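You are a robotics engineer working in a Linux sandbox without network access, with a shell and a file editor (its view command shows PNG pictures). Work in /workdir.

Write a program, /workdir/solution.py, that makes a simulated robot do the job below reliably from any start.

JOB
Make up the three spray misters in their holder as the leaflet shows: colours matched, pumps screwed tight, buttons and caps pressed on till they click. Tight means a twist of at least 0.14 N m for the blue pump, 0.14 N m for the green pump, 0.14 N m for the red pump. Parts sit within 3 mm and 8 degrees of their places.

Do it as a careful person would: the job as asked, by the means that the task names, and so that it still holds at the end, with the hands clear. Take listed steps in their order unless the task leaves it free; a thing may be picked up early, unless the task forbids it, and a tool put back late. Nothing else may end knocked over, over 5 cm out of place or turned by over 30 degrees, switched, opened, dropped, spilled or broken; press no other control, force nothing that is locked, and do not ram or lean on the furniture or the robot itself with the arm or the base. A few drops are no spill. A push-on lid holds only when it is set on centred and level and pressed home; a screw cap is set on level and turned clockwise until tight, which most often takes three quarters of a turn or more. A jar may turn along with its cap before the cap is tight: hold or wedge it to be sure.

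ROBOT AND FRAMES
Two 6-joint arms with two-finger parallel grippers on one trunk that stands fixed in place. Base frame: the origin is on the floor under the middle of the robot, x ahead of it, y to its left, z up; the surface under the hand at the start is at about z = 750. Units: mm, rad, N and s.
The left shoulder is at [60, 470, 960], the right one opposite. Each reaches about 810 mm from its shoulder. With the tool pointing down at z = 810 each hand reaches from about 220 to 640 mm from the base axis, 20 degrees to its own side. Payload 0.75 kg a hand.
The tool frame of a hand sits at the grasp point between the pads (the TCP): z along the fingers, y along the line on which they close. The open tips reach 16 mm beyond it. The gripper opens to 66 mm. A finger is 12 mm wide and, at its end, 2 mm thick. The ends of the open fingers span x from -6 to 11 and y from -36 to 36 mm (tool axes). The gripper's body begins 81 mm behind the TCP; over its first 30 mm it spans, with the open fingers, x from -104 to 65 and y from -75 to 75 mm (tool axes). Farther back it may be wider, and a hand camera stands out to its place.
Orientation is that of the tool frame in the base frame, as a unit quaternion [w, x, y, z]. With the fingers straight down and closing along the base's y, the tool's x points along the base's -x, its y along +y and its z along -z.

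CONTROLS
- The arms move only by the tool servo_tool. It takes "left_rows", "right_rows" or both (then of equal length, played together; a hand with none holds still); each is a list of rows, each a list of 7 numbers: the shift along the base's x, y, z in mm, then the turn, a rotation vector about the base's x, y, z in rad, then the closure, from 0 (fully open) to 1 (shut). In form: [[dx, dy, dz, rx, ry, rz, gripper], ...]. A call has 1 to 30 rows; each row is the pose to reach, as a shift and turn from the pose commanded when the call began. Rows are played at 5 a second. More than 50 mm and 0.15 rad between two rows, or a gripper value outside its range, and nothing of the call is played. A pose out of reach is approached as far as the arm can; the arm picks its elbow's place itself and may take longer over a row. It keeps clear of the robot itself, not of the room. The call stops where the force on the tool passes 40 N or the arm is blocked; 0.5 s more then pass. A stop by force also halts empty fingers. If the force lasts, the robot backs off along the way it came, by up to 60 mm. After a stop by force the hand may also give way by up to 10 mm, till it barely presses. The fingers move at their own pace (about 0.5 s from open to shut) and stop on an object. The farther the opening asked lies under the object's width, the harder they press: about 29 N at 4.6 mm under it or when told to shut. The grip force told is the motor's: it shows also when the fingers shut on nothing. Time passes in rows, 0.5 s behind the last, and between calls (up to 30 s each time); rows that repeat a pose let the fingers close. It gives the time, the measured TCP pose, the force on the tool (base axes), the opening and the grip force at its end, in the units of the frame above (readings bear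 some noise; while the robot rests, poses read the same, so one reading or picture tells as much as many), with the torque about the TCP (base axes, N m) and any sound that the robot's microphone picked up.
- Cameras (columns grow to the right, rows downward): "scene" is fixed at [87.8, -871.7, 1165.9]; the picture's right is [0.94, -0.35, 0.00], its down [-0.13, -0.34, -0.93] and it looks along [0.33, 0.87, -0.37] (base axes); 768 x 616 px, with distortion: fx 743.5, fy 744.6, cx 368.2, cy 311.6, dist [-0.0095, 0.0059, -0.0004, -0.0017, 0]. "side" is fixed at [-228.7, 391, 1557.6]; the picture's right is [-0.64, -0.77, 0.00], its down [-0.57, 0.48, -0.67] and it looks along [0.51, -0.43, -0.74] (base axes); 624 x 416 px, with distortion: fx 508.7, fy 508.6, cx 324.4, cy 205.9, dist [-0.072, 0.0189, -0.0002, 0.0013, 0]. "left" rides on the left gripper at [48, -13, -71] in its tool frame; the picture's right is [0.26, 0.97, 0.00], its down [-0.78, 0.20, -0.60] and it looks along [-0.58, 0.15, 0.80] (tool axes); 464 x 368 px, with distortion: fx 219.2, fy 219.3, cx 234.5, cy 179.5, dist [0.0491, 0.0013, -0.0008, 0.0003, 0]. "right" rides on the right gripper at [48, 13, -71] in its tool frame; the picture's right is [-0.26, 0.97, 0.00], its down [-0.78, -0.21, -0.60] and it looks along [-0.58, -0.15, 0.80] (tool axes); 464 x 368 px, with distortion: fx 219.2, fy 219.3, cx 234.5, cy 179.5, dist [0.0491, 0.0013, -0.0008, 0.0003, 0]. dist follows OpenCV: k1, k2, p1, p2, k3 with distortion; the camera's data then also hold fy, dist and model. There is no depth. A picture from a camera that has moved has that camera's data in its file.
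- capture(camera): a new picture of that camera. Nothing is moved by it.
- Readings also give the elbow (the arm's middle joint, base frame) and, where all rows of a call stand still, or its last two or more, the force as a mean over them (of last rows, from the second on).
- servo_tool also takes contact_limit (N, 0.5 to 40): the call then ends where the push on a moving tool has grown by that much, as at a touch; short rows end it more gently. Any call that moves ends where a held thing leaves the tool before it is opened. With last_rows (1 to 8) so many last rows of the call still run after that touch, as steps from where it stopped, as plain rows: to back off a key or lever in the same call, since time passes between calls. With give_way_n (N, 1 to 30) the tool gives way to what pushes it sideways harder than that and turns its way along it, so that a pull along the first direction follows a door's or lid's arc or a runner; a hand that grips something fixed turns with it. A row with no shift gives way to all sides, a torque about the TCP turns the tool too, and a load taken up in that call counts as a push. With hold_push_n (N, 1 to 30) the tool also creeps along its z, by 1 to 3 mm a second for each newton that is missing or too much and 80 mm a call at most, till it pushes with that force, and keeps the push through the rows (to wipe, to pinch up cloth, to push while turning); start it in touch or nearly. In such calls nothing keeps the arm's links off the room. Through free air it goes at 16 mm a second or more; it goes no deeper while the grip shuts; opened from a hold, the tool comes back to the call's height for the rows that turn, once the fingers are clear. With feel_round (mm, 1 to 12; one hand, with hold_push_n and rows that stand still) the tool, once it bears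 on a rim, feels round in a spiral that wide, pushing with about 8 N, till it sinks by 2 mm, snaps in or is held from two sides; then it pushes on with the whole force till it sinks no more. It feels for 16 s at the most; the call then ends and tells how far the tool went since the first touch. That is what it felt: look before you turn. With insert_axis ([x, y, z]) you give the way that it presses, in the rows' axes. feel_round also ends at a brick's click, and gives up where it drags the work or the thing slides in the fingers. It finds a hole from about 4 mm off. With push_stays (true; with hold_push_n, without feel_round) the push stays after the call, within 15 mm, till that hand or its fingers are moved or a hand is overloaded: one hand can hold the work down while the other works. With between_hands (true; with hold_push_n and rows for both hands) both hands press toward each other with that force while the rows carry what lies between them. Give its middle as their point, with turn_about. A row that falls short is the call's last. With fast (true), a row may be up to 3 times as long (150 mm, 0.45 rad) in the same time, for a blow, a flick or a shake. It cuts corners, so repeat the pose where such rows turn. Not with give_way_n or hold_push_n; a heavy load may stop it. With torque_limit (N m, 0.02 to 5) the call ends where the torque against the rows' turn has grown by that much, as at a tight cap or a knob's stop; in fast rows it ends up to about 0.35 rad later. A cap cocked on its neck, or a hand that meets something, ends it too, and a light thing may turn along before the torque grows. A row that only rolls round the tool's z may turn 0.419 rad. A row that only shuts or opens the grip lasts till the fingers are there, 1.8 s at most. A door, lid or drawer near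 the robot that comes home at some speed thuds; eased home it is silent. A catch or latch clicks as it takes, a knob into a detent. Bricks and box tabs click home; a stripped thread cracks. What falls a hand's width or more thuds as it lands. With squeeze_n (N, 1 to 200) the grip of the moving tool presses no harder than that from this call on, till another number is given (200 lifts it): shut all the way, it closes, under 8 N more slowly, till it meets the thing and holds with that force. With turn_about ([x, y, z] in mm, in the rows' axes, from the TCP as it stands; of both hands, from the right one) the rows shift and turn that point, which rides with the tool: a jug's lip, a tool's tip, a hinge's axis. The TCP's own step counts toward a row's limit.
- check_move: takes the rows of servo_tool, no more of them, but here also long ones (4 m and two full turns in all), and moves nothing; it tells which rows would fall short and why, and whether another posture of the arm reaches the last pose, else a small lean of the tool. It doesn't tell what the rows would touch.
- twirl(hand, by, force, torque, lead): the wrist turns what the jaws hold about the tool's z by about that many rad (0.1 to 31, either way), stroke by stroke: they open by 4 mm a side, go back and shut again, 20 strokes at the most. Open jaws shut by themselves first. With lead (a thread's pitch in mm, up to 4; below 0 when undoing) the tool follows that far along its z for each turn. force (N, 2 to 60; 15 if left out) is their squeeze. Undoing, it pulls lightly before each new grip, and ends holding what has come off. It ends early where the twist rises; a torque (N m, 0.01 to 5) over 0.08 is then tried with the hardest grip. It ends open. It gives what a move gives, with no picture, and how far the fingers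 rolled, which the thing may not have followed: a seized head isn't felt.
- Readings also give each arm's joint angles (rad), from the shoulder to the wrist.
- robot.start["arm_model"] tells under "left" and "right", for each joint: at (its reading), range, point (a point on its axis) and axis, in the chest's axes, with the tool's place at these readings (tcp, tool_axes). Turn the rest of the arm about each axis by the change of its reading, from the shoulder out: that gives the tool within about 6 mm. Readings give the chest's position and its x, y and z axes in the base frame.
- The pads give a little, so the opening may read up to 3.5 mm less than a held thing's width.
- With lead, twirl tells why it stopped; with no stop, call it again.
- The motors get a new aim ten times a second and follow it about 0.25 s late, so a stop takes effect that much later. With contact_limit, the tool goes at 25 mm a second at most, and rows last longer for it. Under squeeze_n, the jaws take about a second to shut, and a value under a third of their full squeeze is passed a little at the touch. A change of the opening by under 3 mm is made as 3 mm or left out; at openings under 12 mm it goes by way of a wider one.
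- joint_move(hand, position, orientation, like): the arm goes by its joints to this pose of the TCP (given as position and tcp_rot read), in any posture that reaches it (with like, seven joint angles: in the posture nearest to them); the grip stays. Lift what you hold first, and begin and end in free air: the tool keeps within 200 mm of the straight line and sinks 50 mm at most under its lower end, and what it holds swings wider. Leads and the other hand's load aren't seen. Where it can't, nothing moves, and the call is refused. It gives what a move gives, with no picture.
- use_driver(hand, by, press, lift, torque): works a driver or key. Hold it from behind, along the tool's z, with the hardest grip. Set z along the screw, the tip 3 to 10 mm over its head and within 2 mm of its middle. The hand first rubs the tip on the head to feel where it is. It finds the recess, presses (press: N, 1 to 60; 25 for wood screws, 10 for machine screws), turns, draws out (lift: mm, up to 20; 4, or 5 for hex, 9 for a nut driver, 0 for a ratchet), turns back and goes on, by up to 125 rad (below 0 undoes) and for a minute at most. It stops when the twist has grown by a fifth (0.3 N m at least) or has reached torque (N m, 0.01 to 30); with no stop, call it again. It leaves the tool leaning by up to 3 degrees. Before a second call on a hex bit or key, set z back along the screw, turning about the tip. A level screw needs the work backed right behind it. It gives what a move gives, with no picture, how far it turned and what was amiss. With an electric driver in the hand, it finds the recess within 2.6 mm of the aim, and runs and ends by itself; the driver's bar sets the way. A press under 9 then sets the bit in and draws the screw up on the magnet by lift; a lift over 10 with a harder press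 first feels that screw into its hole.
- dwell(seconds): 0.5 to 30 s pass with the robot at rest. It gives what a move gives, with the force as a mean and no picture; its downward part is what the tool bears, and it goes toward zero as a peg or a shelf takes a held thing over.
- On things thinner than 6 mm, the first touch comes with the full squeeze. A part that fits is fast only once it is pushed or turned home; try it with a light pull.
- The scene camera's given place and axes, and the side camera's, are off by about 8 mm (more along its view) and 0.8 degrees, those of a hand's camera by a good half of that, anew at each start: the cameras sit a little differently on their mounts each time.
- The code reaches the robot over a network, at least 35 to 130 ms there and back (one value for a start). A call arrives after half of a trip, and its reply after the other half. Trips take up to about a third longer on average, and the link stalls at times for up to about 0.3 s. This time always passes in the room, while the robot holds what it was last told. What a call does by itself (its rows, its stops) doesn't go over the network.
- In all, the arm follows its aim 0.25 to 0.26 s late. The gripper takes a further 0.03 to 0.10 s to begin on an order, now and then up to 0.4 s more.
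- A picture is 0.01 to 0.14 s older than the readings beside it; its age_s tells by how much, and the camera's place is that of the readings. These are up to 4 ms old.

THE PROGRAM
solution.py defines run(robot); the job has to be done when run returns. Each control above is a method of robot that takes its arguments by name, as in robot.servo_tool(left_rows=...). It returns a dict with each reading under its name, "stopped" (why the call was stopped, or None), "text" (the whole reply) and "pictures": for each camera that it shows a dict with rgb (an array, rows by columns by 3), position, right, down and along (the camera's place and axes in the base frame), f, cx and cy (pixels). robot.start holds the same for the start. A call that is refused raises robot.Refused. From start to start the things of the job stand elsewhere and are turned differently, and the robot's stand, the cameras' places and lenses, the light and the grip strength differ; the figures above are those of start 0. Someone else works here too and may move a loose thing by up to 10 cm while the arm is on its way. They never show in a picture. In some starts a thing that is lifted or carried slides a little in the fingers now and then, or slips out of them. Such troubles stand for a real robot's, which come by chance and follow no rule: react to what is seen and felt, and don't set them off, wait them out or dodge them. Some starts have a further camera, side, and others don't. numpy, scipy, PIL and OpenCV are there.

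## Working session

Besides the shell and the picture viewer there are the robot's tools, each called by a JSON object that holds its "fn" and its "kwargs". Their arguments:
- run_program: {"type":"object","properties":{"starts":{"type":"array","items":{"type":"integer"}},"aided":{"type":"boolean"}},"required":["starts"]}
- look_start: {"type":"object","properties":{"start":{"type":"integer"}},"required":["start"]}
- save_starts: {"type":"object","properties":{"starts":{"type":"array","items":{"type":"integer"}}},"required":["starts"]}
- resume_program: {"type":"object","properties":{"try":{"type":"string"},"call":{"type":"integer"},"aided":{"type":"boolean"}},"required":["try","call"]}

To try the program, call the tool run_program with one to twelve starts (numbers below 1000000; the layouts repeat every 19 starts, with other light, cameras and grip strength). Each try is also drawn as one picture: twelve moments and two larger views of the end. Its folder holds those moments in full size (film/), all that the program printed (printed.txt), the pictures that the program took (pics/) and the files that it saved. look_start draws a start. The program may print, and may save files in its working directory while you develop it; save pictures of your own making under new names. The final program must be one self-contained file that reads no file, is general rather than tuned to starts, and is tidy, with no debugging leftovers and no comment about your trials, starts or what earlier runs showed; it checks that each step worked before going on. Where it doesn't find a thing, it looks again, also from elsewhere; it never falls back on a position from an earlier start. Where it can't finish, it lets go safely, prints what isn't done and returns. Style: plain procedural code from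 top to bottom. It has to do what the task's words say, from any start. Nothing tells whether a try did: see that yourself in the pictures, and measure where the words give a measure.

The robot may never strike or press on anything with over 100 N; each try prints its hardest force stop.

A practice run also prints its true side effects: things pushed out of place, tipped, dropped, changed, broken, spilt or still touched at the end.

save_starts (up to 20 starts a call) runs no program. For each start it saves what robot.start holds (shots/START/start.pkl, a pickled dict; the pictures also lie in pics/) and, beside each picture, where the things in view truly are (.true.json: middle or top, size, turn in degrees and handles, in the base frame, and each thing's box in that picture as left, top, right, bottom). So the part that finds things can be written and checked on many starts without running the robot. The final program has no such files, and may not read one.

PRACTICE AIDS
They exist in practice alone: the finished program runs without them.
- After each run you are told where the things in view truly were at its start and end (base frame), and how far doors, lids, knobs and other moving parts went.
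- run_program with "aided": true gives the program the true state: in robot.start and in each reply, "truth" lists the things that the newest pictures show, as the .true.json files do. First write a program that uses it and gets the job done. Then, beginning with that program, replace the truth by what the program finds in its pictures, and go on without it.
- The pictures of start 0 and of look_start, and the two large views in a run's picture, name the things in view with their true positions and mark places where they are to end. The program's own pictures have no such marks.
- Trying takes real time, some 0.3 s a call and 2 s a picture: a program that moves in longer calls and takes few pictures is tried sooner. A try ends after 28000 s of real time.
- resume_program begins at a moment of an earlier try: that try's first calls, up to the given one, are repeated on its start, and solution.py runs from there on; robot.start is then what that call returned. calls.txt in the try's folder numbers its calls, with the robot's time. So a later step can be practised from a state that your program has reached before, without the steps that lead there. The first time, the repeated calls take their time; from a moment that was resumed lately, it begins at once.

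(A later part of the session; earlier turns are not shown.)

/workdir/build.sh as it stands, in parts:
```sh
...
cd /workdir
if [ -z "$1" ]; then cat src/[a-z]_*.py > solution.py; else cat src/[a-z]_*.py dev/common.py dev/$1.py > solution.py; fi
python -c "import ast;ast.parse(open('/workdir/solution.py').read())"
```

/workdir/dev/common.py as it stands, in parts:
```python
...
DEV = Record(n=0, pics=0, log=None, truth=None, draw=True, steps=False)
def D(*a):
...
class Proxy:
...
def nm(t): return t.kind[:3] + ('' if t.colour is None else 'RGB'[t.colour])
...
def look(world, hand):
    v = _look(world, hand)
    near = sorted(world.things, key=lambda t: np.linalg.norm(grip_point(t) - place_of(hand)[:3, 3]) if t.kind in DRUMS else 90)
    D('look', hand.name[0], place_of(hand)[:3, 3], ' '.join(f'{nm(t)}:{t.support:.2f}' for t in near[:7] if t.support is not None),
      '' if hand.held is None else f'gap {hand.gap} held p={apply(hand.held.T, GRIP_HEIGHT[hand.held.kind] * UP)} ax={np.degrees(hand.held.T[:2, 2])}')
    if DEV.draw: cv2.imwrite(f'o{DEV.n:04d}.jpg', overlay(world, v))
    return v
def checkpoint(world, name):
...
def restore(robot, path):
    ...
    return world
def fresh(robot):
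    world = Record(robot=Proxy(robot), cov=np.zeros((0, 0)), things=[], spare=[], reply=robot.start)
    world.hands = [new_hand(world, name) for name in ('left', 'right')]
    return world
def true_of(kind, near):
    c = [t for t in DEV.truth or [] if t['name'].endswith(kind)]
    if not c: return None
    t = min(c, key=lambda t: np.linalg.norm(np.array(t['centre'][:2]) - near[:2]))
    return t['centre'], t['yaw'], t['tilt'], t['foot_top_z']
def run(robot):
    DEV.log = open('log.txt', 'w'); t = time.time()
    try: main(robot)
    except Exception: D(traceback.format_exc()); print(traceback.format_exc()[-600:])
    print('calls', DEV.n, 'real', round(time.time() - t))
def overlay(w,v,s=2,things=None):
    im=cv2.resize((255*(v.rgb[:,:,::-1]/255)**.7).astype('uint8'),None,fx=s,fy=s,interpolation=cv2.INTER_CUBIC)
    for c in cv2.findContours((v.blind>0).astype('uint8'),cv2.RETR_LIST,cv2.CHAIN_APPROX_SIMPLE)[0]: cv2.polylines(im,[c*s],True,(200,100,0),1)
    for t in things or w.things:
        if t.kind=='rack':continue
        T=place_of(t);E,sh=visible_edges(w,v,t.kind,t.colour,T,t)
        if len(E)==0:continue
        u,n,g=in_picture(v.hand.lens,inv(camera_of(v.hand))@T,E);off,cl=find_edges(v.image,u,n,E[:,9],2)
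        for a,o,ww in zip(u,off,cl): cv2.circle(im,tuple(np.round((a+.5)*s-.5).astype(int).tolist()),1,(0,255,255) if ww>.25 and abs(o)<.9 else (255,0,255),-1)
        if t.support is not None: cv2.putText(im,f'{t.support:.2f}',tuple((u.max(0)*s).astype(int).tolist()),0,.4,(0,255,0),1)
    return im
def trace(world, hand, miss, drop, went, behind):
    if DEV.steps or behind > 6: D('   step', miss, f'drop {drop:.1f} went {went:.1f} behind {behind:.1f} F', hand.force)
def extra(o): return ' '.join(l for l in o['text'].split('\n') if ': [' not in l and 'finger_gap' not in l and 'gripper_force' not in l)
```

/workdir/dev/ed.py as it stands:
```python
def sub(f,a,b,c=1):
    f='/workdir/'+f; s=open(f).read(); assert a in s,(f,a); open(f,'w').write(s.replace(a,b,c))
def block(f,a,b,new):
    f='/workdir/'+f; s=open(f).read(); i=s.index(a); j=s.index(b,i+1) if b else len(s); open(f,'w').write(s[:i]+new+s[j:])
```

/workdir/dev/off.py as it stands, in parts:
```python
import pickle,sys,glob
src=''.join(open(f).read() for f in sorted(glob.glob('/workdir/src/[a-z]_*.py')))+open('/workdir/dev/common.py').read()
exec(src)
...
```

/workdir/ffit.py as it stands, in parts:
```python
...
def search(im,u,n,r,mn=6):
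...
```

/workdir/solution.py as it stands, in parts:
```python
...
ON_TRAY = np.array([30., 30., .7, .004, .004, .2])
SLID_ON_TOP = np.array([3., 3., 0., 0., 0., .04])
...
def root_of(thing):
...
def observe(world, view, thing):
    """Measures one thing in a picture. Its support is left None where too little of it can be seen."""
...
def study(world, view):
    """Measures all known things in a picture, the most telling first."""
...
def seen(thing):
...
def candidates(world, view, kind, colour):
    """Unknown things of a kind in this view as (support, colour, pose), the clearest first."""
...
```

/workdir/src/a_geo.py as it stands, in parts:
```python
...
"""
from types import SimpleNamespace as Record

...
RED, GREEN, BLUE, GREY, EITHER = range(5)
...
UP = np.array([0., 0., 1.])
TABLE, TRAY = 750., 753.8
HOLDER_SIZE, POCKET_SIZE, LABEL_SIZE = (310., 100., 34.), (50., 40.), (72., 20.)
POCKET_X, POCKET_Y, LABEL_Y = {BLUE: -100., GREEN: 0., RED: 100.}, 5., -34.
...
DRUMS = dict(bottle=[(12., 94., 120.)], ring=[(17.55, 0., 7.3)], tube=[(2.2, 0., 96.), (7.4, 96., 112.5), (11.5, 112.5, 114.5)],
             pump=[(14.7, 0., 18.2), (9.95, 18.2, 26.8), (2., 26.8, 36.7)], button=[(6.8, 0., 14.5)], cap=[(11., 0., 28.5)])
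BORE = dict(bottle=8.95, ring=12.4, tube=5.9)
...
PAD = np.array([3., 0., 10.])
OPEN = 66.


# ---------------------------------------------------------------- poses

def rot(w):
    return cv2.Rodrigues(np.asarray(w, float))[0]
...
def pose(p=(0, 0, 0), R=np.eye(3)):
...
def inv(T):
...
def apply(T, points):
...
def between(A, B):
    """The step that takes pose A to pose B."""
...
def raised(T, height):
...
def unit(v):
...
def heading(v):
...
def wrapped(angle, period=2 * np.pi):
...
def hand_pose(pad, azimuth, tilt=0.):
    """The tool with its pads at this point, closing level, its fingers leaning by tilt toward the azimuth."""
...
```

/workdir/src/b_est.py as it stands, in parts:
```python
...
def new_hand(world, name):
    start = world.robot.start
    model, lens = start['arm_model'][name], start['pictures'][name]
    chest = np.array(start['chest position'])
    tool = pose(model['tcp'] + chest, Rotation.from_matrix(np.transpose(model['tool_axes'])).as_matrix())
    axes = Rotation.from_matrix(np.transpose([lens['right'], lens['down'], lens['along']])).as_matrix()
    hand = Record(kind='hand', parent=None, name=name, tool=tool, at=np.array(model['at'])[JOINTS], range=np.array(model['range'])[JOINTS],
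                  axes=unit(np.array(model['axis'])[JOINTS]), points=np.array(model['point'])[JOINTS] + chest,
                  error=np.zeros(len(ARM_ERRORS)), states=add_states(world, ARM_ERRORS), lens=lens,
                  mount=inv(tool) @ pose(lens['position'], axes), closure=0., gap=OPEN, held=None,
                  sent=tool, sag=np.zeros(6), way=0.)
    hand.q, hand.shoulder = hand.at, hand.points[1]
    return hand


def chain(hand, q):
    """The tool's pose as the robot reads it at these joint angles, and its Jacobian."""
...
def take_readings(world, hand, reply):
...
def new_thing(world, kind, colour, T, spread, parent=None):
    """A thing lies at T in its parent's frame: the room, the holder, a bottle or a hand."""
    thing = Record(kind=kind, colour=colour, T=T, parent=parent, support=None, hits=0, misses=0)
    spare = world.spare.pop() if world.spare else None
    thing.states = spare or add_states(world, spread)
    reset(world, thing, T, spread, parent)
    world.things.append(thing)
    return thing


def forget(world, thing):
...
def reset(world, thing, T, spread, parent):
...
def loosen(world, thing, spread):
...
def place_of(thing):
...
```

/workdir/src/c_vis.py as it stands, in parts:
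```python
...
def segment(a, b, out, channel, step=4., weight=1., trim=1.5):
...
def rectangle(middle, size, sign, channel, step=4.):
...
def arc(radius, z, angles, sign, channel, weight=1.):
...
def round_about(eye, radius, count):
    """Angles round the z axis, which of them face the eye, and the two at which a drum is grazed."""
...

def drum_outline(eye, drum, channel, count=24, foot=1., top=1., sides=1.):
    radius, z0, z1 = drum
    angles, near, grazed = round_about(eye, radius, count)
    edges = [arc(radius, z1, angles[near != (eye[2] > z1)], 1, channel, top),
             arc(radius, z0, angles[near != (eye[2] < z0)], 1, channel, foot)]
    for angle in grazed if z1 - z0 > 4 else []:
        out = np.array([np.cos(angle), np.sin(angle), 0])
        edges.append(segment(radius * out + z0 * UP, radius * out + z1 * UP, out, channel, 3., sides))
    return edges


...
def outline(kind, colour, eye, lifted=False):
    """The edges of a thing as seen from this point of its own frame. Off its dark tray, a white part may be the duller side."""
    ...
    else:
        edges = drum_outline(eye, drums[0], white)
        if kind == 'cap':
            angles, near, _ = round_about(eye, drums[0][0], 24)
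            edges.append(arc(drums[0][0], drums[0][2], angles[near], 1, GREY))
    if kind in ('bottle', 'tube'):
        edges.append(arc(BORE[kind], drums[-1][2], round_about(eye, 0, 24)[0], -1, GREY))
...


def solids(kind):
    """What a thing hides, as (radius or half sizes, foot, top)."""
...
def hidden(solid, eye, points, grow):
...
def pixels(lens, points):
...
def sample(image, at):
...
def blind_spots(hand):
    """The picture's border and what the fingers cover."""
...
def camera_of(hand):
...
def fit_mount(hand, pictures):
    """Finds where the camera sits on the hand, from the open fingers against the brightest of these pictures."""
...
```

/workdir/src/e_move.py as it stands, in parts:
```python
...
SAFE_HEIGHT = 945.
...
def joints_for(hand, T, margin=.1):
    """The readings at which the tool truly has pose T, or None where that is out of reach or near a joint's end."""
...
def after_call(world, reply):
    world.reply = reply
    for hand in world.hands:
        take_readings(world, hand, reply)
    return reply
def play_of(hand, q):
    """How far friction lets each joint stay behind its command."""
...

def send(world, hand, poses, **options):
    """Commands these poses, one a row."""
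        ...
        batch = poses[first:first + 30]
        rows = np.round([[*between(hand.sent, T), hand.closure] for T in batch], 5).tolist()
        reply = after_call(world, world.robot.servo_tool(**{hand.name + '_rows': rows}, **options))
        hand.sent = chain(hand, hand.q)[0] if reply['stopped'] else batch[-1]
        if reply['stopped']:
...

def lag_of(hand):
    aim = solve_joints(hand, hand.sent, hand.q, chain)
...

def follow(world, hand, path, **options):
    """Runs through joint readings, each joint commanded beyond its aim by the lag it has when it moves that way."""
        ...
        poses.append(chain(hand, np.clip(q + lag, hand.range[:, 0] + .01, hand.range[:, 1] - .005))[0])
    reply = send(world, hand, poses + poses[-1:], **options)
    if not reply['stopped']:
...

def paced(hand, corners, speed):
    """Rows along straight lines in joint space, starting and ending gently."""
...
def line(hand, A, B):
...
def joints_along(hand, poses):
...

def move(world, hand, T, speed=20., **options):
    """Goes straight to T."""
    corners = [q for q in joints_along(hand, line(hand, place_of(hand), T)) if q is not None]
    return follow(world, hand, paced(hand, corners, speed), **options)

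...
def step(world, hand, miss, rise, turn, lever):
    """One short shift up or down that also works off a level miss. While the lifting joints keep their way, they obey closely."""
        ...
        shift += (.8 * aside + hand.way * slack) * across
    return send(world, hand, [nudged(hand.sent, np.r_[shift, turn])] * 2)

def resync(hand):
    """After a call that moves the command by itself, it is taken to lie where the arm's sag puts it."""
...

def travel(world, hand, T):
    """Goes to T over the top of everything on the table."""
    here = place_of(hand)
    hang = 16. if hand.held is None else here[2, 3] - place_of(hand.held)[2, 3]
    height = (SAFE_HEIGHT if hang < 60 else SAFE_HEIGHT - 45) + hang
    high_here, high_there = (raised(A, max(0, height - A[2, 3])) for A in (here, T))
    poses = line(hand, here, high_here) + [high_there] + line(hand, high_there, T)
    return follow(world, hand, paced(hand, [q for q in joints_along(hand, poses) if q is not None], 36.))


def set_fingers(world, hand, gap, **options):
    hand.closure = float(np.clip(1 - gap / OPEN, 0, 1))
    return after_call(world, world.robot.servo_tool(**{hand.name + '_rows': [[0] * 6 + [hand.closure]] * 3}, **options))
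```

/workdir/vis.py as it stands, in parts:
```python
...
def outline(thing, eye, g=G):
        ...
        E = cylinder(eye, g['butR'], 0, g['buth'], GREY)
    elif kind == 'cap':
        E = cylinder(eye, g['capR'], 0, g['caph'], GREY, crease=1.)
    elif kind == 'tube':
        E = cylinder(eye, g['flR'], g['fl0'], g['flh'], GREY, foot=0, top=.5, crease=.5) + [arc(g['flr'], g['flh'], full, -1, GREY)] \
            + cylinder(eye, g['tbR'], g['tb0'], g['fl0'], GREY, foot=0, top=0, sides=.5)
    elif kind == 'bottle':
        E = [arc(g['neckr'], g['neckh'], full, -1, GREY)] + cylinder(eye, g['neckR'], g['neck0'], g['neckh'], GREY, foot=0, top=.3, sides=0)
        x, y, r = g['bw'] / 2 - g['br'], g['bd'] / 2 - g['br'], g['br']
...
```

View /workdir/v/a.png

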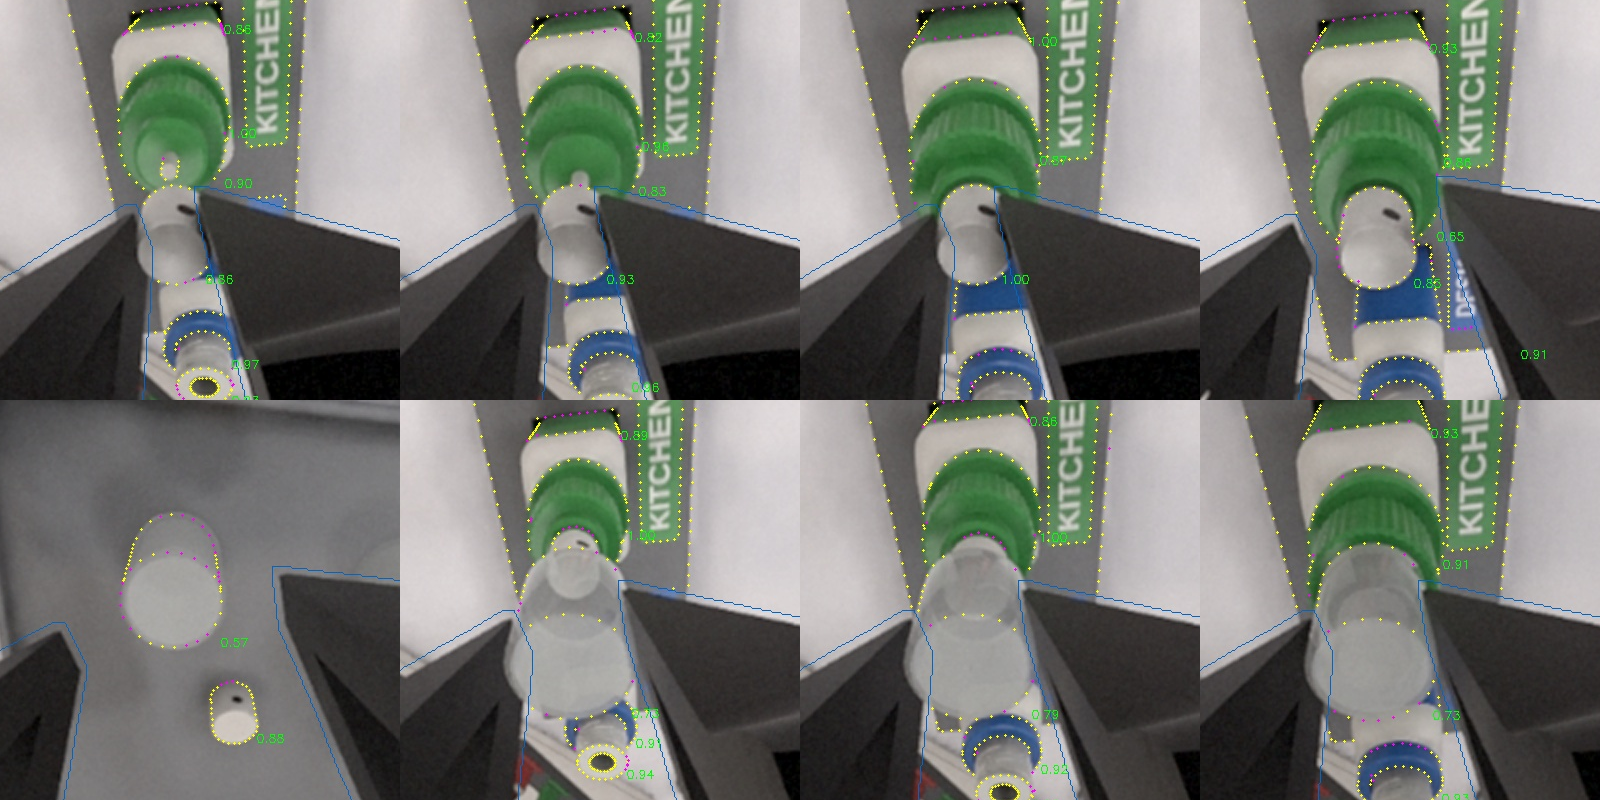

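View /workdir/v/b.png

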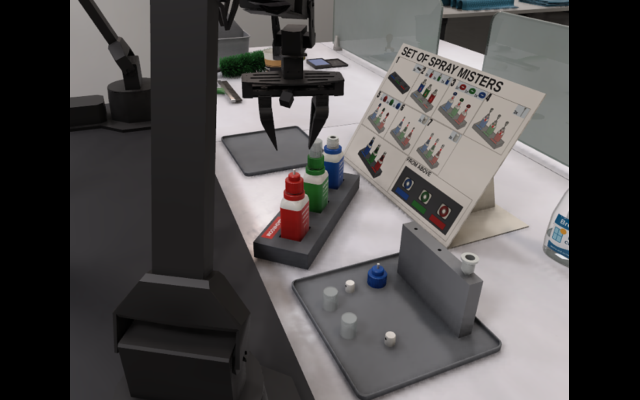

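```bash
cd /workdir && python - <<'E'
import sys; sys.path.insert(0,'/workdir/dev')
from ed import *
sub('src/a_geo.py',"cap=[(11., 0., 28.5)])","cap=[(11., 0., 29.)])")
sub('src/a_geo.py',"OPEN = 66.\n",'''OPEN = 66.


class Setback(Exception):
    """A step has not worked."""
''')
sub('src/c_vis.py',"def drum_outline(eye, drum, channel, count=24, foot=1., top=1., sides=1.):","def drum_outline(eye, drum, channel, count=24, foot=1., top=1., sides=1., flare=0.):")
sub('src/c_vis.py',"             arc(radius, z0, angles[near","             arc(radius + flare, z0, angles[near")
sub('src/c_vis.py',"segment(radius * out + z0 * UP, radius * out + z1 * UP, out,","segment((radius + flare) * out + z0 * UP, radius * out + z1 * UP, out,")
block('src/c_vis.py',"    else:\n        edges = drum_outline(eye, drums[0], white)","    if kind in ('bottle', 'tube'):","""    elif kind == 'cap':
        angles, near, _ = round_about(eye, drums[0][0], 24)
        edges = drum_outline(eye, drums[0], white, foot=1. if lifted else .3, sides=1. if lifted else .5, flare=.7) \\
            + [arc(drums[0][0], drums[0][2], angles[near], 1, GREY, .7)]
    else:
        edges = drum_outline(eye, drums[0], white)
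""")
sub('src/b_est.py',"sent=tool, sag=np.zeros(6), way=0.)","sent=tool, sag=np.zeros(6), way=0., parked=False)")
sub('src/b_est.py',"support=None, hits=0, misses=0)","support=None, hits=0, misses=0, home=None)")
sub('src/e_move.py',"    world.reply = reply\n","    world.reply = reply\n    world.clicks += bool(re.search(r'heard:.*(snap|click)', reply['text']))\n")
sub('src/a_geo.py',"from types import","import re\nfrom types import")
block('src/e_move.py',"def send(","def lag_of",'''def check_hold(world, hand):
    part = hand.held
    if part is not None and hand.gap < GRIP_WIDTH[part.kind] - 7:
        world.hint, hand.held = place_of(part)[:3, 3], None
        forget(world, part)
        raise Setback('it is no longer in the fingers')


def send(world, hand, poses, **options):
    """Commands these poses, one a row."""
    hand.parked = False
    for first in range(0, len(poses), 30):
        batch = poses[first:first + 30]
        rows = np.round([[*between(hand.sent, T), hand.closure] for T in batch], 5).tolist()
        reply = after_call(world, world.robot.servo_tool(**{hand.name + '_rows': rows}, **options))
        hand.sent = chain(hand, hand.q)[0] if reply['stopped'] else batch[-1]
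        check_hold(world, hand)
        if reply['stopped']:
            raise Setback(reply['stopped'])


''')
block('src/e_move.py',"    reply = send(world, hand, poses + poses[-1:]","def paced",'''    send(world, hand, poses + poses[-1:])
    lag, play = lag_of(hand), play_of(hand, hand.q)
    hand.sag += .6 * np.where(np.abs(hand.q - before) > .02, np.clip(lag - way * play - hand.sag, -.015, .015), 0)
    hand.way = way[0] or hand.way


''')
sub('src/e_move.py',"def follow(world, hand, path, **options):","def follow(world, hand, path):")
sub('src/e_move.py',"def send(world, hand, poses, **options):","def send(world, hand, poses):")
sub('src/e_move.py',"rows}, **options))\n        hand.sent","rows}))\n        hand.sent")
sub('src/e_move.py',"speed=20., **options):","speed=20.):")
sub('src/e_move.py',"    return follow(world, hand, paced(hand, corners, speed), **options)","    follow(world, hand, paced(hand, corners, speed))")
sub('src/e_move.py',"    return send(world, hand, [nudged","    send(world, hand, [nudged")
block('src/e_move.py',"def travel",None,'''def travel(world, hand, T):
    """Goes to T over the top of everything on the table, once the other hand is out of the way."""
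    for other in world.hands:
        if other is not hand and not other.parked:
            park(world, other)
    fly(world, hand, T)


def fly(world, hand, T):
    here = place_of(hand)
    hang = 16. if hand.held is None else here[2, 3] - place_of(hand.held)[2, 3]
    height = (SAFE_HEIGHT if hang < 60 else SAFE_HEIGHT - 45) + hang
    high_here, high_there = (raised(A, max(0, height - A[2, 3])) for A in (here, T))
    poses = line(hand, here, high_here) + [high_there] + line(hand, high_there, T)
    follow(world, hand, paced(hand, [q for q in joints_along(hand, poses) if q is not None], 36.))


def park(world, hand):
    fly(world, hand, hand_pose([280, hand.shoulder[1] * .95, 1030], 0.))
    hand.parked = True


def set_fingers(world, hand, gap):
    hand.closure = float(np.clip(1 - gap / OPEN, 0, 1))
    send(world, hand, [hand.sent] * 3)


''')
open('/workdir/src/f_survey.py','w').write('''# ---------------------------------------------------------------- surveying and searching

COLOURED = ('bottle', 'ring', 'pump')
# Where a hand looks from: x, y toward its own side, azimuth, tilt.
OUTLOOKS = [(300, 130, -.6, 0), (300, 370, 0, 0), (440, 420, .3, -.2), (440, 200, -.5, -.2), (380, 40, -1., .15)]
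GRID = np.stack(np.broadcast_arrays(*np.mgrid[100:720:5., -450:450:5.], TABLE), -1)


def known(world, kind, colour=None):
    return [t for t in world.things if t.kind == kind and colour in (None, t.colour)]


def add_found(world, view, kind, colour, most, spread):
    """Takes up to so many things that this view shows into the filter."""
    for support, colour, T in candidates(world, view, kind, colour):
        taken = any(t.kind == kind and (kind == 'holder' or colour is not None and t.colour == colour)
                    or t.kind in DRUMS and np.linalg.norm((place_of(t) - T)[:2, 3]) < 18 for t in world.things)
        if most > 0 and not taken:
            thing = new_thing(world, kind, colour, T, spread)
            observe(world, view, thing)
            if seen(thing):
                most -= 1
            else:
                forget(world, thing)


def find_missing(world, view, kinds, spread):
    for kind in kinds:
        for colour in COLOURS if kind in ('ring', 'pump') else [None]:
            lack = (1 if kind == 'holder' or colour is not None else 3) - len(known(world, kind, colour))
            if lack > 0:
                add_found(world, view, kind, colour, lack, spread * ([1, 1, 0, 0, 0, 1] if kind == 'holder' else 1))


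def outlook_poses(hand):
    side = np.sign(hand.shoulder[1])
    return [hand_pose([x, side * y, 1020], side * azimuth, tilt) for x, y, azimuth, tilt in OUTLOOKS]


def table_shades(world, view):
    """The brightness of the table's level at each point of the grid that this view shows."""
    camera = camera_of(view.hand)
    at = pixels(view.hand.lens, apply(inv(camera), GRID))
    unseen = sample(view.blind, at) > 0
    for thing in known(world, 'holder'):
        back = inv(place_of(thing))
        unseen |= hidden(solids('holder')[0], apply(back, camera[:3, 3]), apply(back, GRID.reshape(-1, 3)), 3.).reshape(unseen.shape)
    return np.where(unseen, np.nan, sample(view.image, at)[..., GREY])


def survey(world, hand, kinds):
    """Looks over the table from this hand's side; that also tells how its camera sits and how its readings err."""
    shots = []
    for T in outlook_poses(hand):
        travel(world, hand, T)
        shots.append((world.reply, take_picture(world, hand)))
    fit_mount(hand, [view.rgb for _, view in shots])
    for second in False, True:
        for reply, view in shots:
            take_readings(world, hand, reply)
            view.blind = blind_spots(hand)
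            study(world, view)
            find_missing(world, view, [k for k in kinds if second or k in ('holder', 'ring', 'pump')], ON_TRAY)
            for thing in world.things[:]:
                if thing.misses > thing.hits:
                    forget(world, thing)
            if second:
                world.shades.append(table_shades(world, view))


def add_rack(world):
    places = [place_of(tube)[:3, 3] for tube in known(world, 'tube')]
    if len(places) > 1:
        a, b = max(((a, b) for a in places for b in places), key=lambda ends: np.linalg.norm(ends[0] - ends[1]))
        new_thing(world, 'rack', None, pose([*(a + b)[:2] / 2, TRAY], rot(heading(b - a) * UP)), np.zeros(6))


def nearest_hand(world, point):
    return min(world.hands, key=lambda hand: np.linalg.norm((point - hand.shoulder)[:2]))


def search_poses(world, spots):
    """Poses to look from: round each of these spots, then all over the table."""
    for spot in spots:
        hand = nearest_hand(world, spot)
        for turn in 0., .9, -.9:
            azimuth = heading(spot - hand.shoulder) + turn
            yield hand, hand_pose([spot[0] - 40 * np.cos(azimuth), spot[1] - 40 * np.sin(azimuth), SAFE_HEIGHT + 10], azimuth)
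    for hand in world.hands:
        for T in outlook_poses(hand):
            yield hand, T


def view_from(world, hand, T):
    hand.closure = 0. if hand.held is None else hand.closure
    travel(world, hand, T)
    return look(world, hand)


def loose_part(world, kind, colour):
    """A part that is still to be fitted. It is looked for where it was last seen, by its like, then everywhere."""
    colour = colour if kind in COLOURED else None
    spots = [world.hint] * (world.hint is not None) + world.homes.get(kind, [])[:1] + world.homes.get('button', [])[1:2] * (kind == 'cap')
    poses = search_poses(world, spots)
    while True:
        parts = [t for t in known(world, kind, colour) if t.parent is None]
        if parts:
            return max(parts, key=lambda t: t.hits - t.misses)
        hand, T = next(poses, (None, None))
        if hand is None:
            raise Setback('it is not to be found')
        add_found(world, view_from(world, hand, T), kind, colour, 3 - len(known(world, kind)), ON_TRAY * [1, 1, 3.5, 1, 1, 1])


def spot_holder(world, view):
    """Looks for the holder all over this picture; what stands in it goes along."""
    holder = world.holder
    others, world.things = world.things, [t for t in world.things if root_of(t) is not holder]
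    found = candidates(world, view, 'holder', None)
    world.things = others
    if found:
        reset(world, holder, found[0][2], ON_TRAY * [.3, .3, 0, 0, 0, .4], None)
        study(world, view)
    return bool(found) and seen(holder)


def find_holder(world):
    for hand, T in search_poses(world, [place_of(world.holder)[:3, 3]]):
        view = view_from(world, hand, T)
        if seen(world.holder) or spot_holder(world, view):
            return
    raise Setback('the holder is not to be found')


''')
open('/workdir/src/g_ops.py','w').write('''# ---------------------------------------------------------------- choosing the hand's poses

GRIP_HEIGHT = dict(bottle=110., ring=8.6, tube=116., pump=10.5, button=11.5, cap=20.)
GRIP_WIDTH = dict(bottle=24., ring=35., tube=23., pump=29.4, button=13.6, cap=23.)
# The height of a part's foot in its bottle's frame, or a bottle's in the holder's.
SEAT = dict(bottle=12., ring=94., tube=7.5, pump=105.5, button=136., cap=124.5)
# Heights over the seat: where the part begins to go in, down to which it is led, and above which a stop is a miss.
ENTRY = dict(bottle=22., ring=26., tube=113., pump=17., button=7., cap=27.)
REST = dict(bottle=0., ring=1., tube=3., pump=4., button=1., cap=1.5)
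STUCK = dict(bottle=9., ring=12., tube=24., pump=11., button=4., cap=5.5)
ANY_TURN, HALF_TURNS = np.radians(np.arange(0, 360, 15)), np.array([0, np.pi])


def gripper_points(gap):
    def box(x, y, z):
        return np.mgrid[x[0]:x[1]:complex(0, 2 + abs(x[1] - x[0]) // 12), y[0]:y[1]:complex(0, 2 + abs(y[1] - y[0]) // 12), z:z:1j].reshape(3, -1).T

    points = [box((-24, 24), (-75, 75), -81), box((35, 66), (-32, 32), -72), box((35, 66), (-32, 32), -92),
              box((-104, -50), (-24, 24), -88), box((-28, 28), (-30, 30), -135)]
    for side in -1, 1:
        for k in np.linspace(0, 1, 7):
            points.append(box((-2 - 22 * k, 8 + 16 * k), (side * gap / 2, side * (gap / 2 + 3 + 32 * k)), 16 - 68 * k))
    return np.vstack(points)


def clearance(world, points, but):
    """How near these points come to any known thing but those named."""
    least = 50.
    for thing in world.things:
        at = place_of(thing)
        if all(thing is not b for b in but) and root_of(thing).kind != 'hand' and np.linalg.norm(at[:2, 3] - points[0, :2]) < 350:
            p = apply(inv(at), points)
            for size, z0, z1 in solids(thing.kind):
                aside = np.hypot(p[:, 0], p[:, 1]) - size if np.isscalar(size) else (np.abs(p[:, :2]) - size).max(1)
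                least = min(least, np.maximum(aside, p[:, 2] - z1).min())
    return least


def swivel_of(hand, T):
    return wrapped(heading(T[:3, 1]) - np.pi / 2 - heading(T[:3, 3] - hand.shoulder))


def usable(world, hand, poses, lift, gap, but):
    """The indices of the poses that the hand reaches, also that far above, without meeting anything; the easiest first."""
    points = gripper_points(gap)
    room = [clearance(world, apply(T, points), but) for T in poses]
    for k in np.argsort([abs(swivel_of(hand, T)) + max(0, 14 - r) / 6 for T, r in zip(poses, room)]):
        if room[k] > 3 and joints_for(hand, raised(poses[k], lift), .12) is not None and joints_for(hand, poses[k], .15) is not None:
            yield k


def grip_point(thing):
    return apply(place_of(thing), GRIP_HEIGHT[thing.kind] * UP)


def grip_pose(part, azimuth, tilt):
    """A pump is taken on the axis that the wrist rolls about."""
    return hand_pose(grip_point(part), azimuth, tilt) @ pose([2.5 * (part.kind == 'pump'), 0, 0])


def seat_of(world, kind, colour):
    """What a part sits on, and its pose there."""
    if kind == 'bottle':
        return world.holder, pose([POCKET_X[colour], POCKET_Y, SEAT[kind]])
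    return world.fitted['bottle', colour], pose(SEAT[kind] * UP)


def seat_place(world, kind, colour):
    parent, local = seat_of(world, kind, colour)
    return place_of(parent) @ local


def stack_on(world, parent):
    return [] if parent is None or parent is world.holder else [parent] + [t for t in world.things if t.parent is parent]


def hover_of(kind):
    return ENTRY[kind] + (14. if kind == 'tube' else 24.)


def lift_of(part):
    return 105. if part.kind == 'tube' else 45.


def turn_at_seat(world, hand, kind, colour, grasp):
    """The turn on its seat with which a part, lying so in the hand, is best put there; None where there is none."""
    turns = HALF_TURNS if kind == 'bottle' else ANY_TURN
    poses = [seat_place(world, kind, colour) @ pose(R=rot(turn * UP)) @ inv(grasp) for turn in turns]
    but = stack_on(world, seat_of(world, kind, colour)[0])
    return next((turns[k] for k in usable(world, hand, poses, hover_of(kind) - 8, GRIP_WIDTH[kind] + 16, but)), None)


def plan_grip(world, part, colour, tilts):
    """The hand, azimuth and least tilt with which a part can be taken and put on the seat of this colour, or None."""
    for tilt in np.radians(tilts):
        for hand in sorted(world.hands, key=lambda h: np.linalg.norm(grip_point(part) - h.shoulder)):
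            reach = max(np.linalg.norm((p - hand.shoulder)[:2]) for p in (grip_point(part), seat_place(world, part.kind, colour)[:3, 3]))
            if reach > 610 + 220 * np.sin(tilt):
                continue
            azimuths = ANY_TURN + heading(grip_point(part) - hand.shoulder)
            poses = [grip_pose(part, azimuth, tilt) for azimuth in azimuths]
            for k in usable(world, hand, poses, lift_of(part), GRIP_WIDTH[part.kind] + 20, [part] + stack_on(world, part.parent)):
                if turn_at_seat(world, hand, part.kind, colour, inv(poses[k]) @ place_of(part)) is not None:
                    return hand, azimuths[k], tilt
                if part.kind != 'bottle':
                    break
    return None


# ---------------------------------------------------------------- picking and placing

def lower(world, hand, goal, point, until=0., looks=(), longest=6., push=8.):
    """Steps down till this point of the hand is that high over its place in the pose goal(), looking at the given heights.

    It ends early at a click or where something bears the hand up with that push. Gives the height reached.
    """
    def height():
        return (apply(place_of(hand), point) - apply(goal(), point))[2]

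    looks, behind, clicks = list(looks), 0., world.clicks
    for count in range(60):
        if looks and height() < looks[0]:
            looks = [mark for mark in looks if mark < height() - 1]
            look(world, hand)
        here, left = place_of(hand), height() - until
        if left < .6 or world.clicks > clicks:
            break
        drop, turn = min(left, np.clip(.3 * left, 1.8, longest)), between(here, goal())[3:]
        turn = turn * (left > 10 and count % 2 and np.linalg.norm(turn) > .013)
        miss = apply(goal(), point) - apply(here, point)
        step(world, hand, miss, -drop, turn, here[:3, :3] @ point)
        went = left + until - height()
        behind = max(0, behind + .85 * drop - went)
        trace(world, hand, miss, drop, went, behind)
        if behind > 12 + push or hand.force[2] > push and went < .5 * drop:
            break
    return height()


def lift(world, hand, height):
    """Goes straight up, in steps that keep the held part on its line."""
    start, point = place_of(hand), (hand.held.T[:3, 3] + PAD) / 2
    move(world, hand, raised(start, 4), 3.)
    for count in range(30):
        here = place_of(hand)
        miss, turn = apply(raised(start, height), point) - apply(here, point), between(here, start)[3:]
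        if miss[2] < 3:
            break
        step(world, hand, miss, min(miss[2], 5 + 3 * count, 14), turn * (count % 2 and np.linalg.norm(turn) > .013), here[:3, :3] @ point)


def take_in_hand(world, hand, part):
    """The closed fingers have centred the part and lined it up; the rest of its pose in the hand is as last seen."""
    part.home = part.parent, part.T
    T = inv(place_of(hand)) @ place_of(part)
    axis, grip = T[:3, 2], apply(T, GRIP_HEIGHT[part.kind] * UP)
    R = rot(np.cross(axis, unit(axis * [1, 0, 1]))) @ T[:3, :3]
    reset(world, part, pose(grip * [1, 0, 1] - R[:, 2] * GRIP_HEIGHT[part.kind], R), [1., .5, 1., .01, .02, .05], hand)
    hand.held = part


def lose_track(world, part):
    world.hint = place_of(part)[:3, 3]
    forget(world, part)
    raise Setback('it is not where it was')


def pick(world, hand, part, azimuth, tilt):
    def goal():
        return grip_pose(part, azimuth, tilt)

    if part.parent is None:
        loosen(world, part, SLID_ON_TOP * [1, 1, 0, 0, 0, .5])
    hits = part.hits
    view_from(world, hand, raised(goal(), 45))
    if not seen(part):
        move(world, hand, raised(goal(), 30))
        look(world, hand)
    if part.hits == hits:
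        lose_track(world, part)
    hand.closure = max(0., 1 - (GRIP_WIDTH[part.kind] + 20) / OPEN)
    if lower(world, hand, goal, PAD, looks=[26, 6], longest=8.) > 4:
        raise Setback('something is in the way of the hand')
    set_fingers(world, hand, 0)
    D('gap', hand.gap)
    if abs(hand.gap - GRIP_WIDTH[part.kind] + 1.5) > 4.5:
        set_fingers(world, hand, GRIP_WIDTH[part.kind] + 20)
        lose_track(world, part)
    guided = part.kind == 'tube' or part.parent is not None
    take_in_hand(world, hand, part)
    if guided:
        lift(world, hand, lift_of(part))
    else:
        look(world, hand)
        move(world, hand, raised(place_of(hand), 25), 8.)
    look(world, hand)


def let_go(world, hand, parent, T, spread):
    part, hand.held = hand.held, None
    reset(world, part, T, spread, parent)
    set_fingers(world, hand, GRIP_WIDTH[part.kind] + 16)
    move(world, hand, raised(place_of(hand), 35), 12.)
    look(world, hand)


def put(world, hand, colour):
    """Leads the held part onto the seat of this colour, presses it home if it is a button or a cap, and lets go."""
    part, kind = hand.held, hand.held.kind
    parent, local = seat_of(world, kind, colour)
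    turn = turn_at_seat(world, hand, kind, colour, part.T)
    if turn is None:
        put_back(world, hand)
        raise Setback('its seat is out of reach with this grip')
    local = local @ pose(R=rot(turn * UP))

    def goal():
        return place_of(parent) @ pose([*aside, 0]) @ local @ inv(part.T)

    aside, entry, clicks = (0., 0.), ENTRY[kind], world.clicks
    if parent is not world.holder:
        loosen(world, parent, [.3, .3, 0, .003, .003, .01])
    view = view_from(world, hand, raised(goal(), hover_of(kind)))
    if not (seen(parent) or seen(world.holder)) and (parent.support is not None or world.holder.support is not None):
        if not spot_holder(world, view):
            find_holder(world)
        raise Setback('the holder has been moved')
    for aside in (0., 0.), (0., 0.), (.8, 0.), (-.4, .7), (-.4, -.7):
        height = lower(world, hand, goal, part.T[:3, 3], entry + 1, [entry + 14, entry + 5])
        if height < entry + 3:
            height = lower(world, hand, goal, part.T[:3, 3], REST[kind], [entry + 2] + [14.] * (kind == 'cap'), 8. if kind == 'tube' else 3.)
        D('LOWERED', nm(part), round(height, 1), hand.force)
        if kind in ('button', 'cap') and height < STUCK[kind] and world.clicks == clicks:
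            height = lower(world, hand, goal, part.T[:3, 3], -8., longest=2., push=28.)
            D('PRESSED', round(height, 1), hand.force)
        if world.clicks > clicks if kind in ('button', 'cap') else height < STUCK[kind]:
            ease(world, hand)
            let_go(world, hand, parent, raised(local, 5. * (kind == 'pump')), [.5, .5, 2.5, .02, .02, .03])
            return
        lift(world, hand, entry + 18 - height)
        look(world, hand)
    raise Setback('it does not go onto its seat')


def ease(world, hand):
    """Takes the push off, so that the hand does not plunge when it opens."""
    for _ in range(8):
        if hand.force[2] > 5:
            step(world, hand, np.zeros(3), min(hand.force[2] / 2.5, 6), np.zeros(3), PAD)


def put_back(world, hand):
    part = hand.held
    parent, T = part.home

    def goal():
        return place_of(parent) @ T @ inv(part.T)

    view_from(world, hand, raised(goal(), lift_of(part)))
    lower(world, hand, goal, part.T[:3, 3], .5)
    let_go(world, hand, parent, T, [2., 2., 1., .01, .01, .05])


def screw_tight(world, pump):
    """Turns the pump, a stretch at a time and centred anew for each, till it has twice borne the torque."""
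    for hand in sorted(world.hands, key=lambda h: np.linalg.norm(grip_point(pump) - h.shoulder) + 150 * h.parked):
        azimuths = ANY_TURN + heading(grip_point(pump) - hand.shoulder)
        k = next(usable(world, hand, [grip_pose(pump, a, 0.) for a in azimuths], 15., 45., stack_on(world, pump.parent)), None)
        if k is not None:
            break
    else:
        raise Setback('no hand reaches it upright')

    def goal():
        return grip_pose(pump, azimuths[k], 0.)

    if hand.parked or np.linalg.norm((place_of(hand) - goal())[:2, 3]) > 15:
        view_from(world, hand, raised(goal(), 45))
    tight = 0
    for _ in range(9):
        hand.closure = 1 - 46 / OPEN
        move(world, hand, raised(goal(), 18))
        look(world, hand)
        if lower(world, hand, goal, PAD, looks=[6]) > 4:
            raise Setback('something is in the way of the hand')
        reply = after_call(world, world.robot.twirl(hand=hand.name, by=5., force=15., torque=TORQUE, lead=THREAD_PITCH))
        resync(hand)
        loosen(world, pump, [0, 0, 2., 0, 0, 0])
        look(world, hand)
        why = reply['stopped'] or ''
        borne = re.search(r'about ([\\d.]+) N m', why)
        firm = 'torque asked for' in why or borne is not None and float(borne.group(1)) > TORQUE * .8
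        tight = tight + 1 if firm and pump.T[2, 3] < SEAT['pump'] + 1.5 else 0
        D('TWIRL', extra(reply)[:120], pump.T[:3, 3], (place_of(hand) - goal())[:3, 3], tight)
        if tight == 2:
            move(world, hand, raised(goal(), 35))
            look(world, hand)
            return
    raise Setback('it does not get tight')


''')
sub('src/g_ops.py',"ANY_TURN, HALF_TURNS =","TORQUE, THREAD_PITCH = .25, 3.\nANY_TURN, HALF_TURNS =")
open('/workdir/src/h_holder.py','w').write('''# ---------------------------------------------------------------- bringing the holder within reach

UPRIGHT_REACH, EASY_REACH, RELAY_REACH, OVERHANG = 572., 612., 650., 25.


def free_table(world):
    """How far each point of the grid is from anything that lies on the table, and where the table's front edge is."""
    shades = np.sort(np.nan_to_num(world.shades, nan=-1.), 0)
    count = (shades >= 0).sum(0)
    shade = np.take_along_axis(shades, (len(shades) - 1 - count // 3)[None], 0)[0]
    free = cv2.morphologyEx((shade > 128).astype(np.uint8), cv2.MORPH_CLOSE, np.ones((2, 2), np.uint8)) > 0
    edge = np.percentile(GRID[free[:, 40:-40].argmax(0), 0, 0], 30)
    free |= (np.abs(apply(inv(place_of(world.holder)), GRID)[..., :2]) < np.add(HOLDER_SIZE[:2], 24) / 2).all(-1) & (count < 3) | world.first_spot
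    free |= GRID[..., 0] < edge + 10
    return 5 * cv2.distanceTransform(free.astype(np.uint8), cv2.DIST_L2, 5), edge


def spread_out(places, points):
    """Points of the holder's frame on the table, for each of many places given as x, y and turn."""
    c, s = np.cos(places[:, 2:]), np.sin(places[:, 2:])
    return np.stack([places[:, :1] + c * points[:, 0] - s * points[:, 1], places[:, 1:2] + s * points[:, 0] + c * points[:, 1]], -1)


def reach_cost(world, places):
    """How awkward the work is with the holder at each place; under 100 it is easy enough."""
    pockets = spread_out(places, np.array([(x, POCKET_Y) for x in POCKET_X.values()]))
    spans = {hand.name: np.linalg.norm(pockets - hand.shoulder[:2], axis=-1) for hand in world.hands}
    bottler, topper = (spans[nearest_hand(world, np.mean(world.homes[kind], 0)).name] for kind in ('bottle', 'pump'))
    beyond = [np.minimum(*spans.values()).max(1) - UPRIGHT_REACH, topper.max(1) - EASY_REACH, bottler.min(1) - RELAY_REACH]
    cost = sum(100 * (b > 0) + 2 * np.maximum(b + 12, 0) * weight for b, weight in zip(beyond, (2, 1, 1)))
    return cost + .2 * np.maximum(topper.max(1) - 570, 0) + 8 * (bottler > RELAY_REACH).sum(1).clip(0, 1)


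def holder_grips(world):
    """The tool's poses in the holder's frame and their widths: on a bottle, or on the wall behind an empty pocket."""
    for colour in GREEN, BLUE, RED:
        filled = any(abs(t.T[0, 3] - POCKET_X[colour]) < 30 for t in known(world, 'bottle') if t.parent is world.holder)
        y, z, width = (POCKET_Y, 84., 38.) if filled else (37.5, 28., 25.)
        for azimuth in HALF_TURNS:
            yield hand_pose([POCKET_X[colour], y, z], azimuth), width


def plan_drag(world):
    """A better place for the holder, with a free way to it and a hand and grip for it; None where it does well enough."""
    T = place_of(world.holder)
    here = np.array([*T[:2, 3], heading(T[:3, 0])])
    now = reach_cost(world, here[None])[0]
    if now < 100:
        return None
    room, edge = free_table(world)
    rim = np.vstack(rectangle(np.zeros(3), HOLDER_SIZE[:2], 1, GREY, 12.))[:, :2]

    def on_table(places):
        points = spread_out(places, rim)
        at = ((points - GRID[0, 0, :2]) / 5)[..., ::-1]
        return sample(room, at).min(1), points[..., 0].min(1), points[..., 0].max(1)

    moves = np.mgrid[-220:41:12., -168:169:12., -1.5:1.51:.125].reshape(3, -1).T
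    gap, front, back = on_table(here + moves)
    gap_now, front_now, back_now = on_table(here[None])
    cost = reach_cost(world, here + moves) + .05 * np.hypot(*moves.T[:2]) + 10 * np.abs(moves[:, 2]) + .6 * np.maximum(edge - front, 0)
    cost[(gap < 12) | (front < edge - OVERHANG) | (back > back_now)] = np.inf
    for k in [k for k in np.argsort(cost)[:400] if cost[k] < now - 25]:
        places = here + moves[k] * np.linspace(0, 1, 9)[:, None]
        gaps, fronts, backs = on_table(places)
        if gaps.min() < min(gap_now[0] - 2, 8) or fronts.min() < edge - 2 * OVERHANG or backs.max() > back_now + 10:
            continue
        way = [pose([x, y, TABLE], rot(turn * UP)) for x, y, turn in places]
        for grip, width in holder_grips(world):
            for hand in (h for h in world.hands if h.held is None):
                swivels = np.unwrap([swivel_of(hand, A @ grip) for A in way])
                but = [t for t in world.things if root_of(t) is world.holder]
                if np.abs(swivels).max() < 2.4 and all(list(usable(world, hand, [A @ grip], 50., width + 20, but)) for A in way[::4]):
                    D('DRAG', hand.name, here, moves[k], round(now), round(cost[k]), 'edge', edge, grip[:3, 3])
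                    return hand, grip, width, way
    return None


def bring_holder(world):
    holder = world.holder
    for _ in range(4):
        plan = plan_drag(world)
        if plan is None:
            return
        hand, grip, width, way = plan

        def goal():
            return place_of(holder) @ grip

        view_from(world, hand, raised(goal(), 60))
        if not seen(holder):
            find_holder(world)
            continue
        hand.closure = 1 - (width + 20) / OPEN
        if lower(world, hand, goal, PAD, looks=[35], longest=8.) > 5:
            raise Setback('something is in the way of the hand')
        set_fingers(world, hand, 0)
        held = inv(place_of(holder)) @ place_of(hand)
        if abs(hand.gap - width + 1.5) < 5:
            follow(world, hand, paced(hand, [q for q in joints_along(hand, [raised(A, 1.) @ held for A in way[1:]]) if q is not None], 10.))
            now = place_of(hand) @ inv(held)
            reset(world, holder, pose([*now[:2, 3], TABLE], rot(heading(now[:3, 0]) * UP)), [4., 4., 0, 0, 0, .04], None)
        D('DRAGGED', hand.gap, place_of(holder)[:3, 3], np.degrees(heading(place_of(holder)[:3, 0])), hand.force)
        set_fingers(world, hand, width + 16)
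        move(world, hand, raised(place_of(hand), 60), 12.)
        look(world, hand)
        if not seen(holder):
            find_holder(world)
        D('HOLDER', place_of(holder)[:3, 3], np.degrees(heading(place_of(holder)[:3, 0])), true_of('holder', np.zeros(3)))


''')
open('/workdir/src/i_job.py','w').write('''# ---------------------------------------------------------------- the job

STEPS = ('bottle', 'ring', 'tube', 'pump', 'button', 'cap')


def off_seat(world, part, colour):
    """How far a part lies to the side of this seat and above it."""
    shift = apply(inv(seat_place(world, part.kind, colour)), place_of(part)[:3, 3])
    return np.hypot(*shift[:2]), shift[2]


def carry(world, part, colour, tilts):
    plan = plan_grip(world, part, colour, tilts)
    if plan is not None:
        D('plan', nm(part), colour, plan[0].name, np.degrees(plan[1:]))
        pick(world, plan[0], part, *plan[1:])
        put(world, plan[0], colour)
    return plan is not None


def bring(world, part, colour):
    """Takes a part to its seat. A far seat is reached by way of a free nearer one, from which the other hand takes over."""
    if carry(world, part, colour, (0, 10, 20)):
        return
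    if part.kind in ('bottle', 'ring') and part.parent is None:
        for other in COLOURS:
            if other != colour and (part.kind, other) not in world.fitted and carry(world, part, other, (0, 10, 20)):
                break
    if not carry(world, part, colour, (0, 10, 20, 30, 40)):
        raise Setback('it is out of reach')


def check_seated(world, part, colour):
    """Looks at a part till it has been seen on its seat."""
    poses = search_poses(world, [grip_point(part)])
    for _ in range(3):
        if not seen(part):
            view_from(world, *next(poses))
    if not seen(part):
        lose_track(world, part)
    aside, above = off_seat(world, part, colour)
    D('SEATED', nm(part), round(aside, 1), round(above, 1), true_of(part.kind, place_of(part)[:3, 3]))
    if aside > 3 or above > (8. if part.kind == 'pump' else 4.):
        raise Setback('it sits askew')


def fit(world, kind, colour):
    hand = next((hand for hand in world.hands if hand.held is not None), None)
    if hand is not None:
        part = hand.held
        put(world, hand, colour)
    else:
        bring_holder(world)
        done = [id(t) for t in world.fitted.values()]
        begun = [t for t in known(world, kind, colour if kind in COLOURED else None) if t.parent is not None and id(t) not in done]
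        part = begun[0] if begun else loose_part(world, kind, colour)
        aside, above = off_seat(world, part, colour)
        if aside > 3 or above > (8. if kind == 'pump' else 4.):
            bring(world, part, colour)
    check_seated(world, part, colour)
    if kind == 'pump':
        screw_tight(world, part)
    parent, local = seat_of(world, kind, colour)
    if kind != 'bottle':
        reset(world, part, local, [.3, .3, .5, .005, .005, 0], parent)
    world.fitted[kind, colour], world.hint = part, None


def back_off(world):
    for hand in world.hands:
        if not hand.parked:
            if hand.held is None:
                set_fingers(world, hand, min(OPEN, hand.gap + 12))
            move(world, hand, raised(place_of(hand), max(0, min(50, 1000 - place_of(hand)[2, 3]))), 10.)


def persist(world, name, action, *arguments):
    """Tries a step till it works, backing off after each setback."""
    for attempt in range(7):
        try:
            if attempt:
                back_off(world)
            return action(world, *arguments)
        except (Setback, world.robot.Refused) as setback:
            print(f'{name}: {setback}')
            D('SETBACK', name, setback)
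    raise Setback(f'gave up at the {name}')


def take_stock(world):
    left, right = world.hands
    survey(world, right, ['holder', 'pump', 'tube', 'button', 'cap'])
    add_rack(world)
    survey(world, left, ['holder', 'ring', 'bottle'])
    if not all(known(world, kind) for kind in ('holder', 'bottle', 'pump')):
        raise Setback('the holder or the trays are not to be seen')
    world.holder = known(world, 'holder')[0]
    world.first_spot = (np.abs(apply(inv(place_of(world.holder)), GRID)[..., :2]) < np.add(HOLDER_SIZE[:2], 16) / 2).all(-1)
    world.homes = {kind: [place_of(t)[:3, 3] for t in known(world, kind)] for kind in STEPS}


def new_world(robot):
    world = Record(robot=robot, reply=robot.start, cov=np.zeros((0, 0)), things=[], spare=[], shades=[],
                   holder=None, homes={}, fitted={}, hint=None, clicks=0)
    world.hands = [new_hand(world, name) for name in ('left', 'right')]
    return world


def work(world):
    if world.holder is None:
        persist(world, 'survey', take_stock)
        checkpoint(world, 'survey')
    persist(world, 'holder', bring_holder)
    for kind in STEPS:
        source = nearest_hand(world, np.mean(world.homes[kind] or world.homes['pump'], 0))
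        for colour in sorted(COLOURS, key=lambda c: -np.linalg.norm(seat_place(world, 'bottle', c)[:3, 3] - source.shoulder)):
            if (kind, colour) not in world.fitted:
                checkpoint(world, f'{kind}{colour}')
                persist(world, f'{COLOURS[colour]} {kind}', fit, kind, colour)


def run(robot):
    world = new_world(robot)
    try:
        work(world)
    except Setback as setback:
        print(setback)
    for hand in world.hands:
        try:
            if hand.held is not None:
                put_back(world, hand)
            hand.closure = 0.
            park(world, hand)
        except (Setback, robot.Refused) as setback:
            print(f'{hand.name} hand: {setback}')
    missing = [f'{COLOURS[colour]} {kind}' for kind in STEPS for colour in COLOURS if (kind, colour) not in world.fitted]
    print('Not done: ' + ', '.join(missing) if missing else 'The three misters are made up.')
''')
block('dev/common.py','def fresh','def true_of','''def fresh(robot): return new_world(Proxy(robot))
''')
block('dev/common.py','def run(robot)','def overlay','''_run = run; _new_world = new_world
def run(robot):
    global new_world
    DEV.log = open('log.txt', 'w'); t = time.time()
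    new_world = lambda r: restore(robot, RESUME) if RESUME else _new_world(Proxy(robot))
    try: (main if 'main' in globals() else _run)(robot)
    except Exception: D(traceback.format_exc()); print(traceback.format_exc()[-600:])
    print('calls', DEV.n, 'real', round(time.time() - t))
RESUME = None
''')
sub('dev/common.py',"def fresh(robot): return new_world(","def fresh(robot): return _new_world(")
sub('dev/common.py',"    if DEV.draw: cv2.imwrite(f'o{DEV.n:04d}.jpg', overlay(world, v))","    if DEV.draw: cv2.imwrite(f'o{DEV.n:04d}.jpg', overlay(world, v), [1, 80])")
sub('dev/common.py',"if DEV.steps or behind > 6:","if DEV.steps or behind > 9:")
sub('dev/common.py',"        if t.kind=='rack':continue\n","        if t.kind=='rack':continue\n")
open('/workdir/dev/common.py','a').write('''_fit_mount = fit_mount; _survey = survey
_take = take_picture
def survey(world, hand, kinds):
    global take_picture
    rec = []
    def take_picture(w, h):
        v = _take(w, h); rec.append(({k: x for k, x in w.reply.items()}, v.rgb)); return v
    try: _survey(world, hand, kinds)
    finally: take_picture = _take
    pickle.dump((world.robot.start, rec), open(f'survey_{hand.name}.pkl', 'wb'))
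    D('FOUND', ' '.join(f'{nm(t)}{place_of(t)[:2, 3].round().astype(int).tolist()}{t.hits}/{t.misses}'.replace(' ', '') for t in world.things))
''')
open('/workdir/dev/full.py','w').write('')
E
sed -i 's/print(f.{name}: {setback}.)/print(f"{name}: {setback}")/' /dev/null; ./build.sh full && python -m pyflakes solution.py 2>&1 | head
```

```text
python3.13: No module named pyflakes
sed: couldn't edit /dev/null: not a regular file
```

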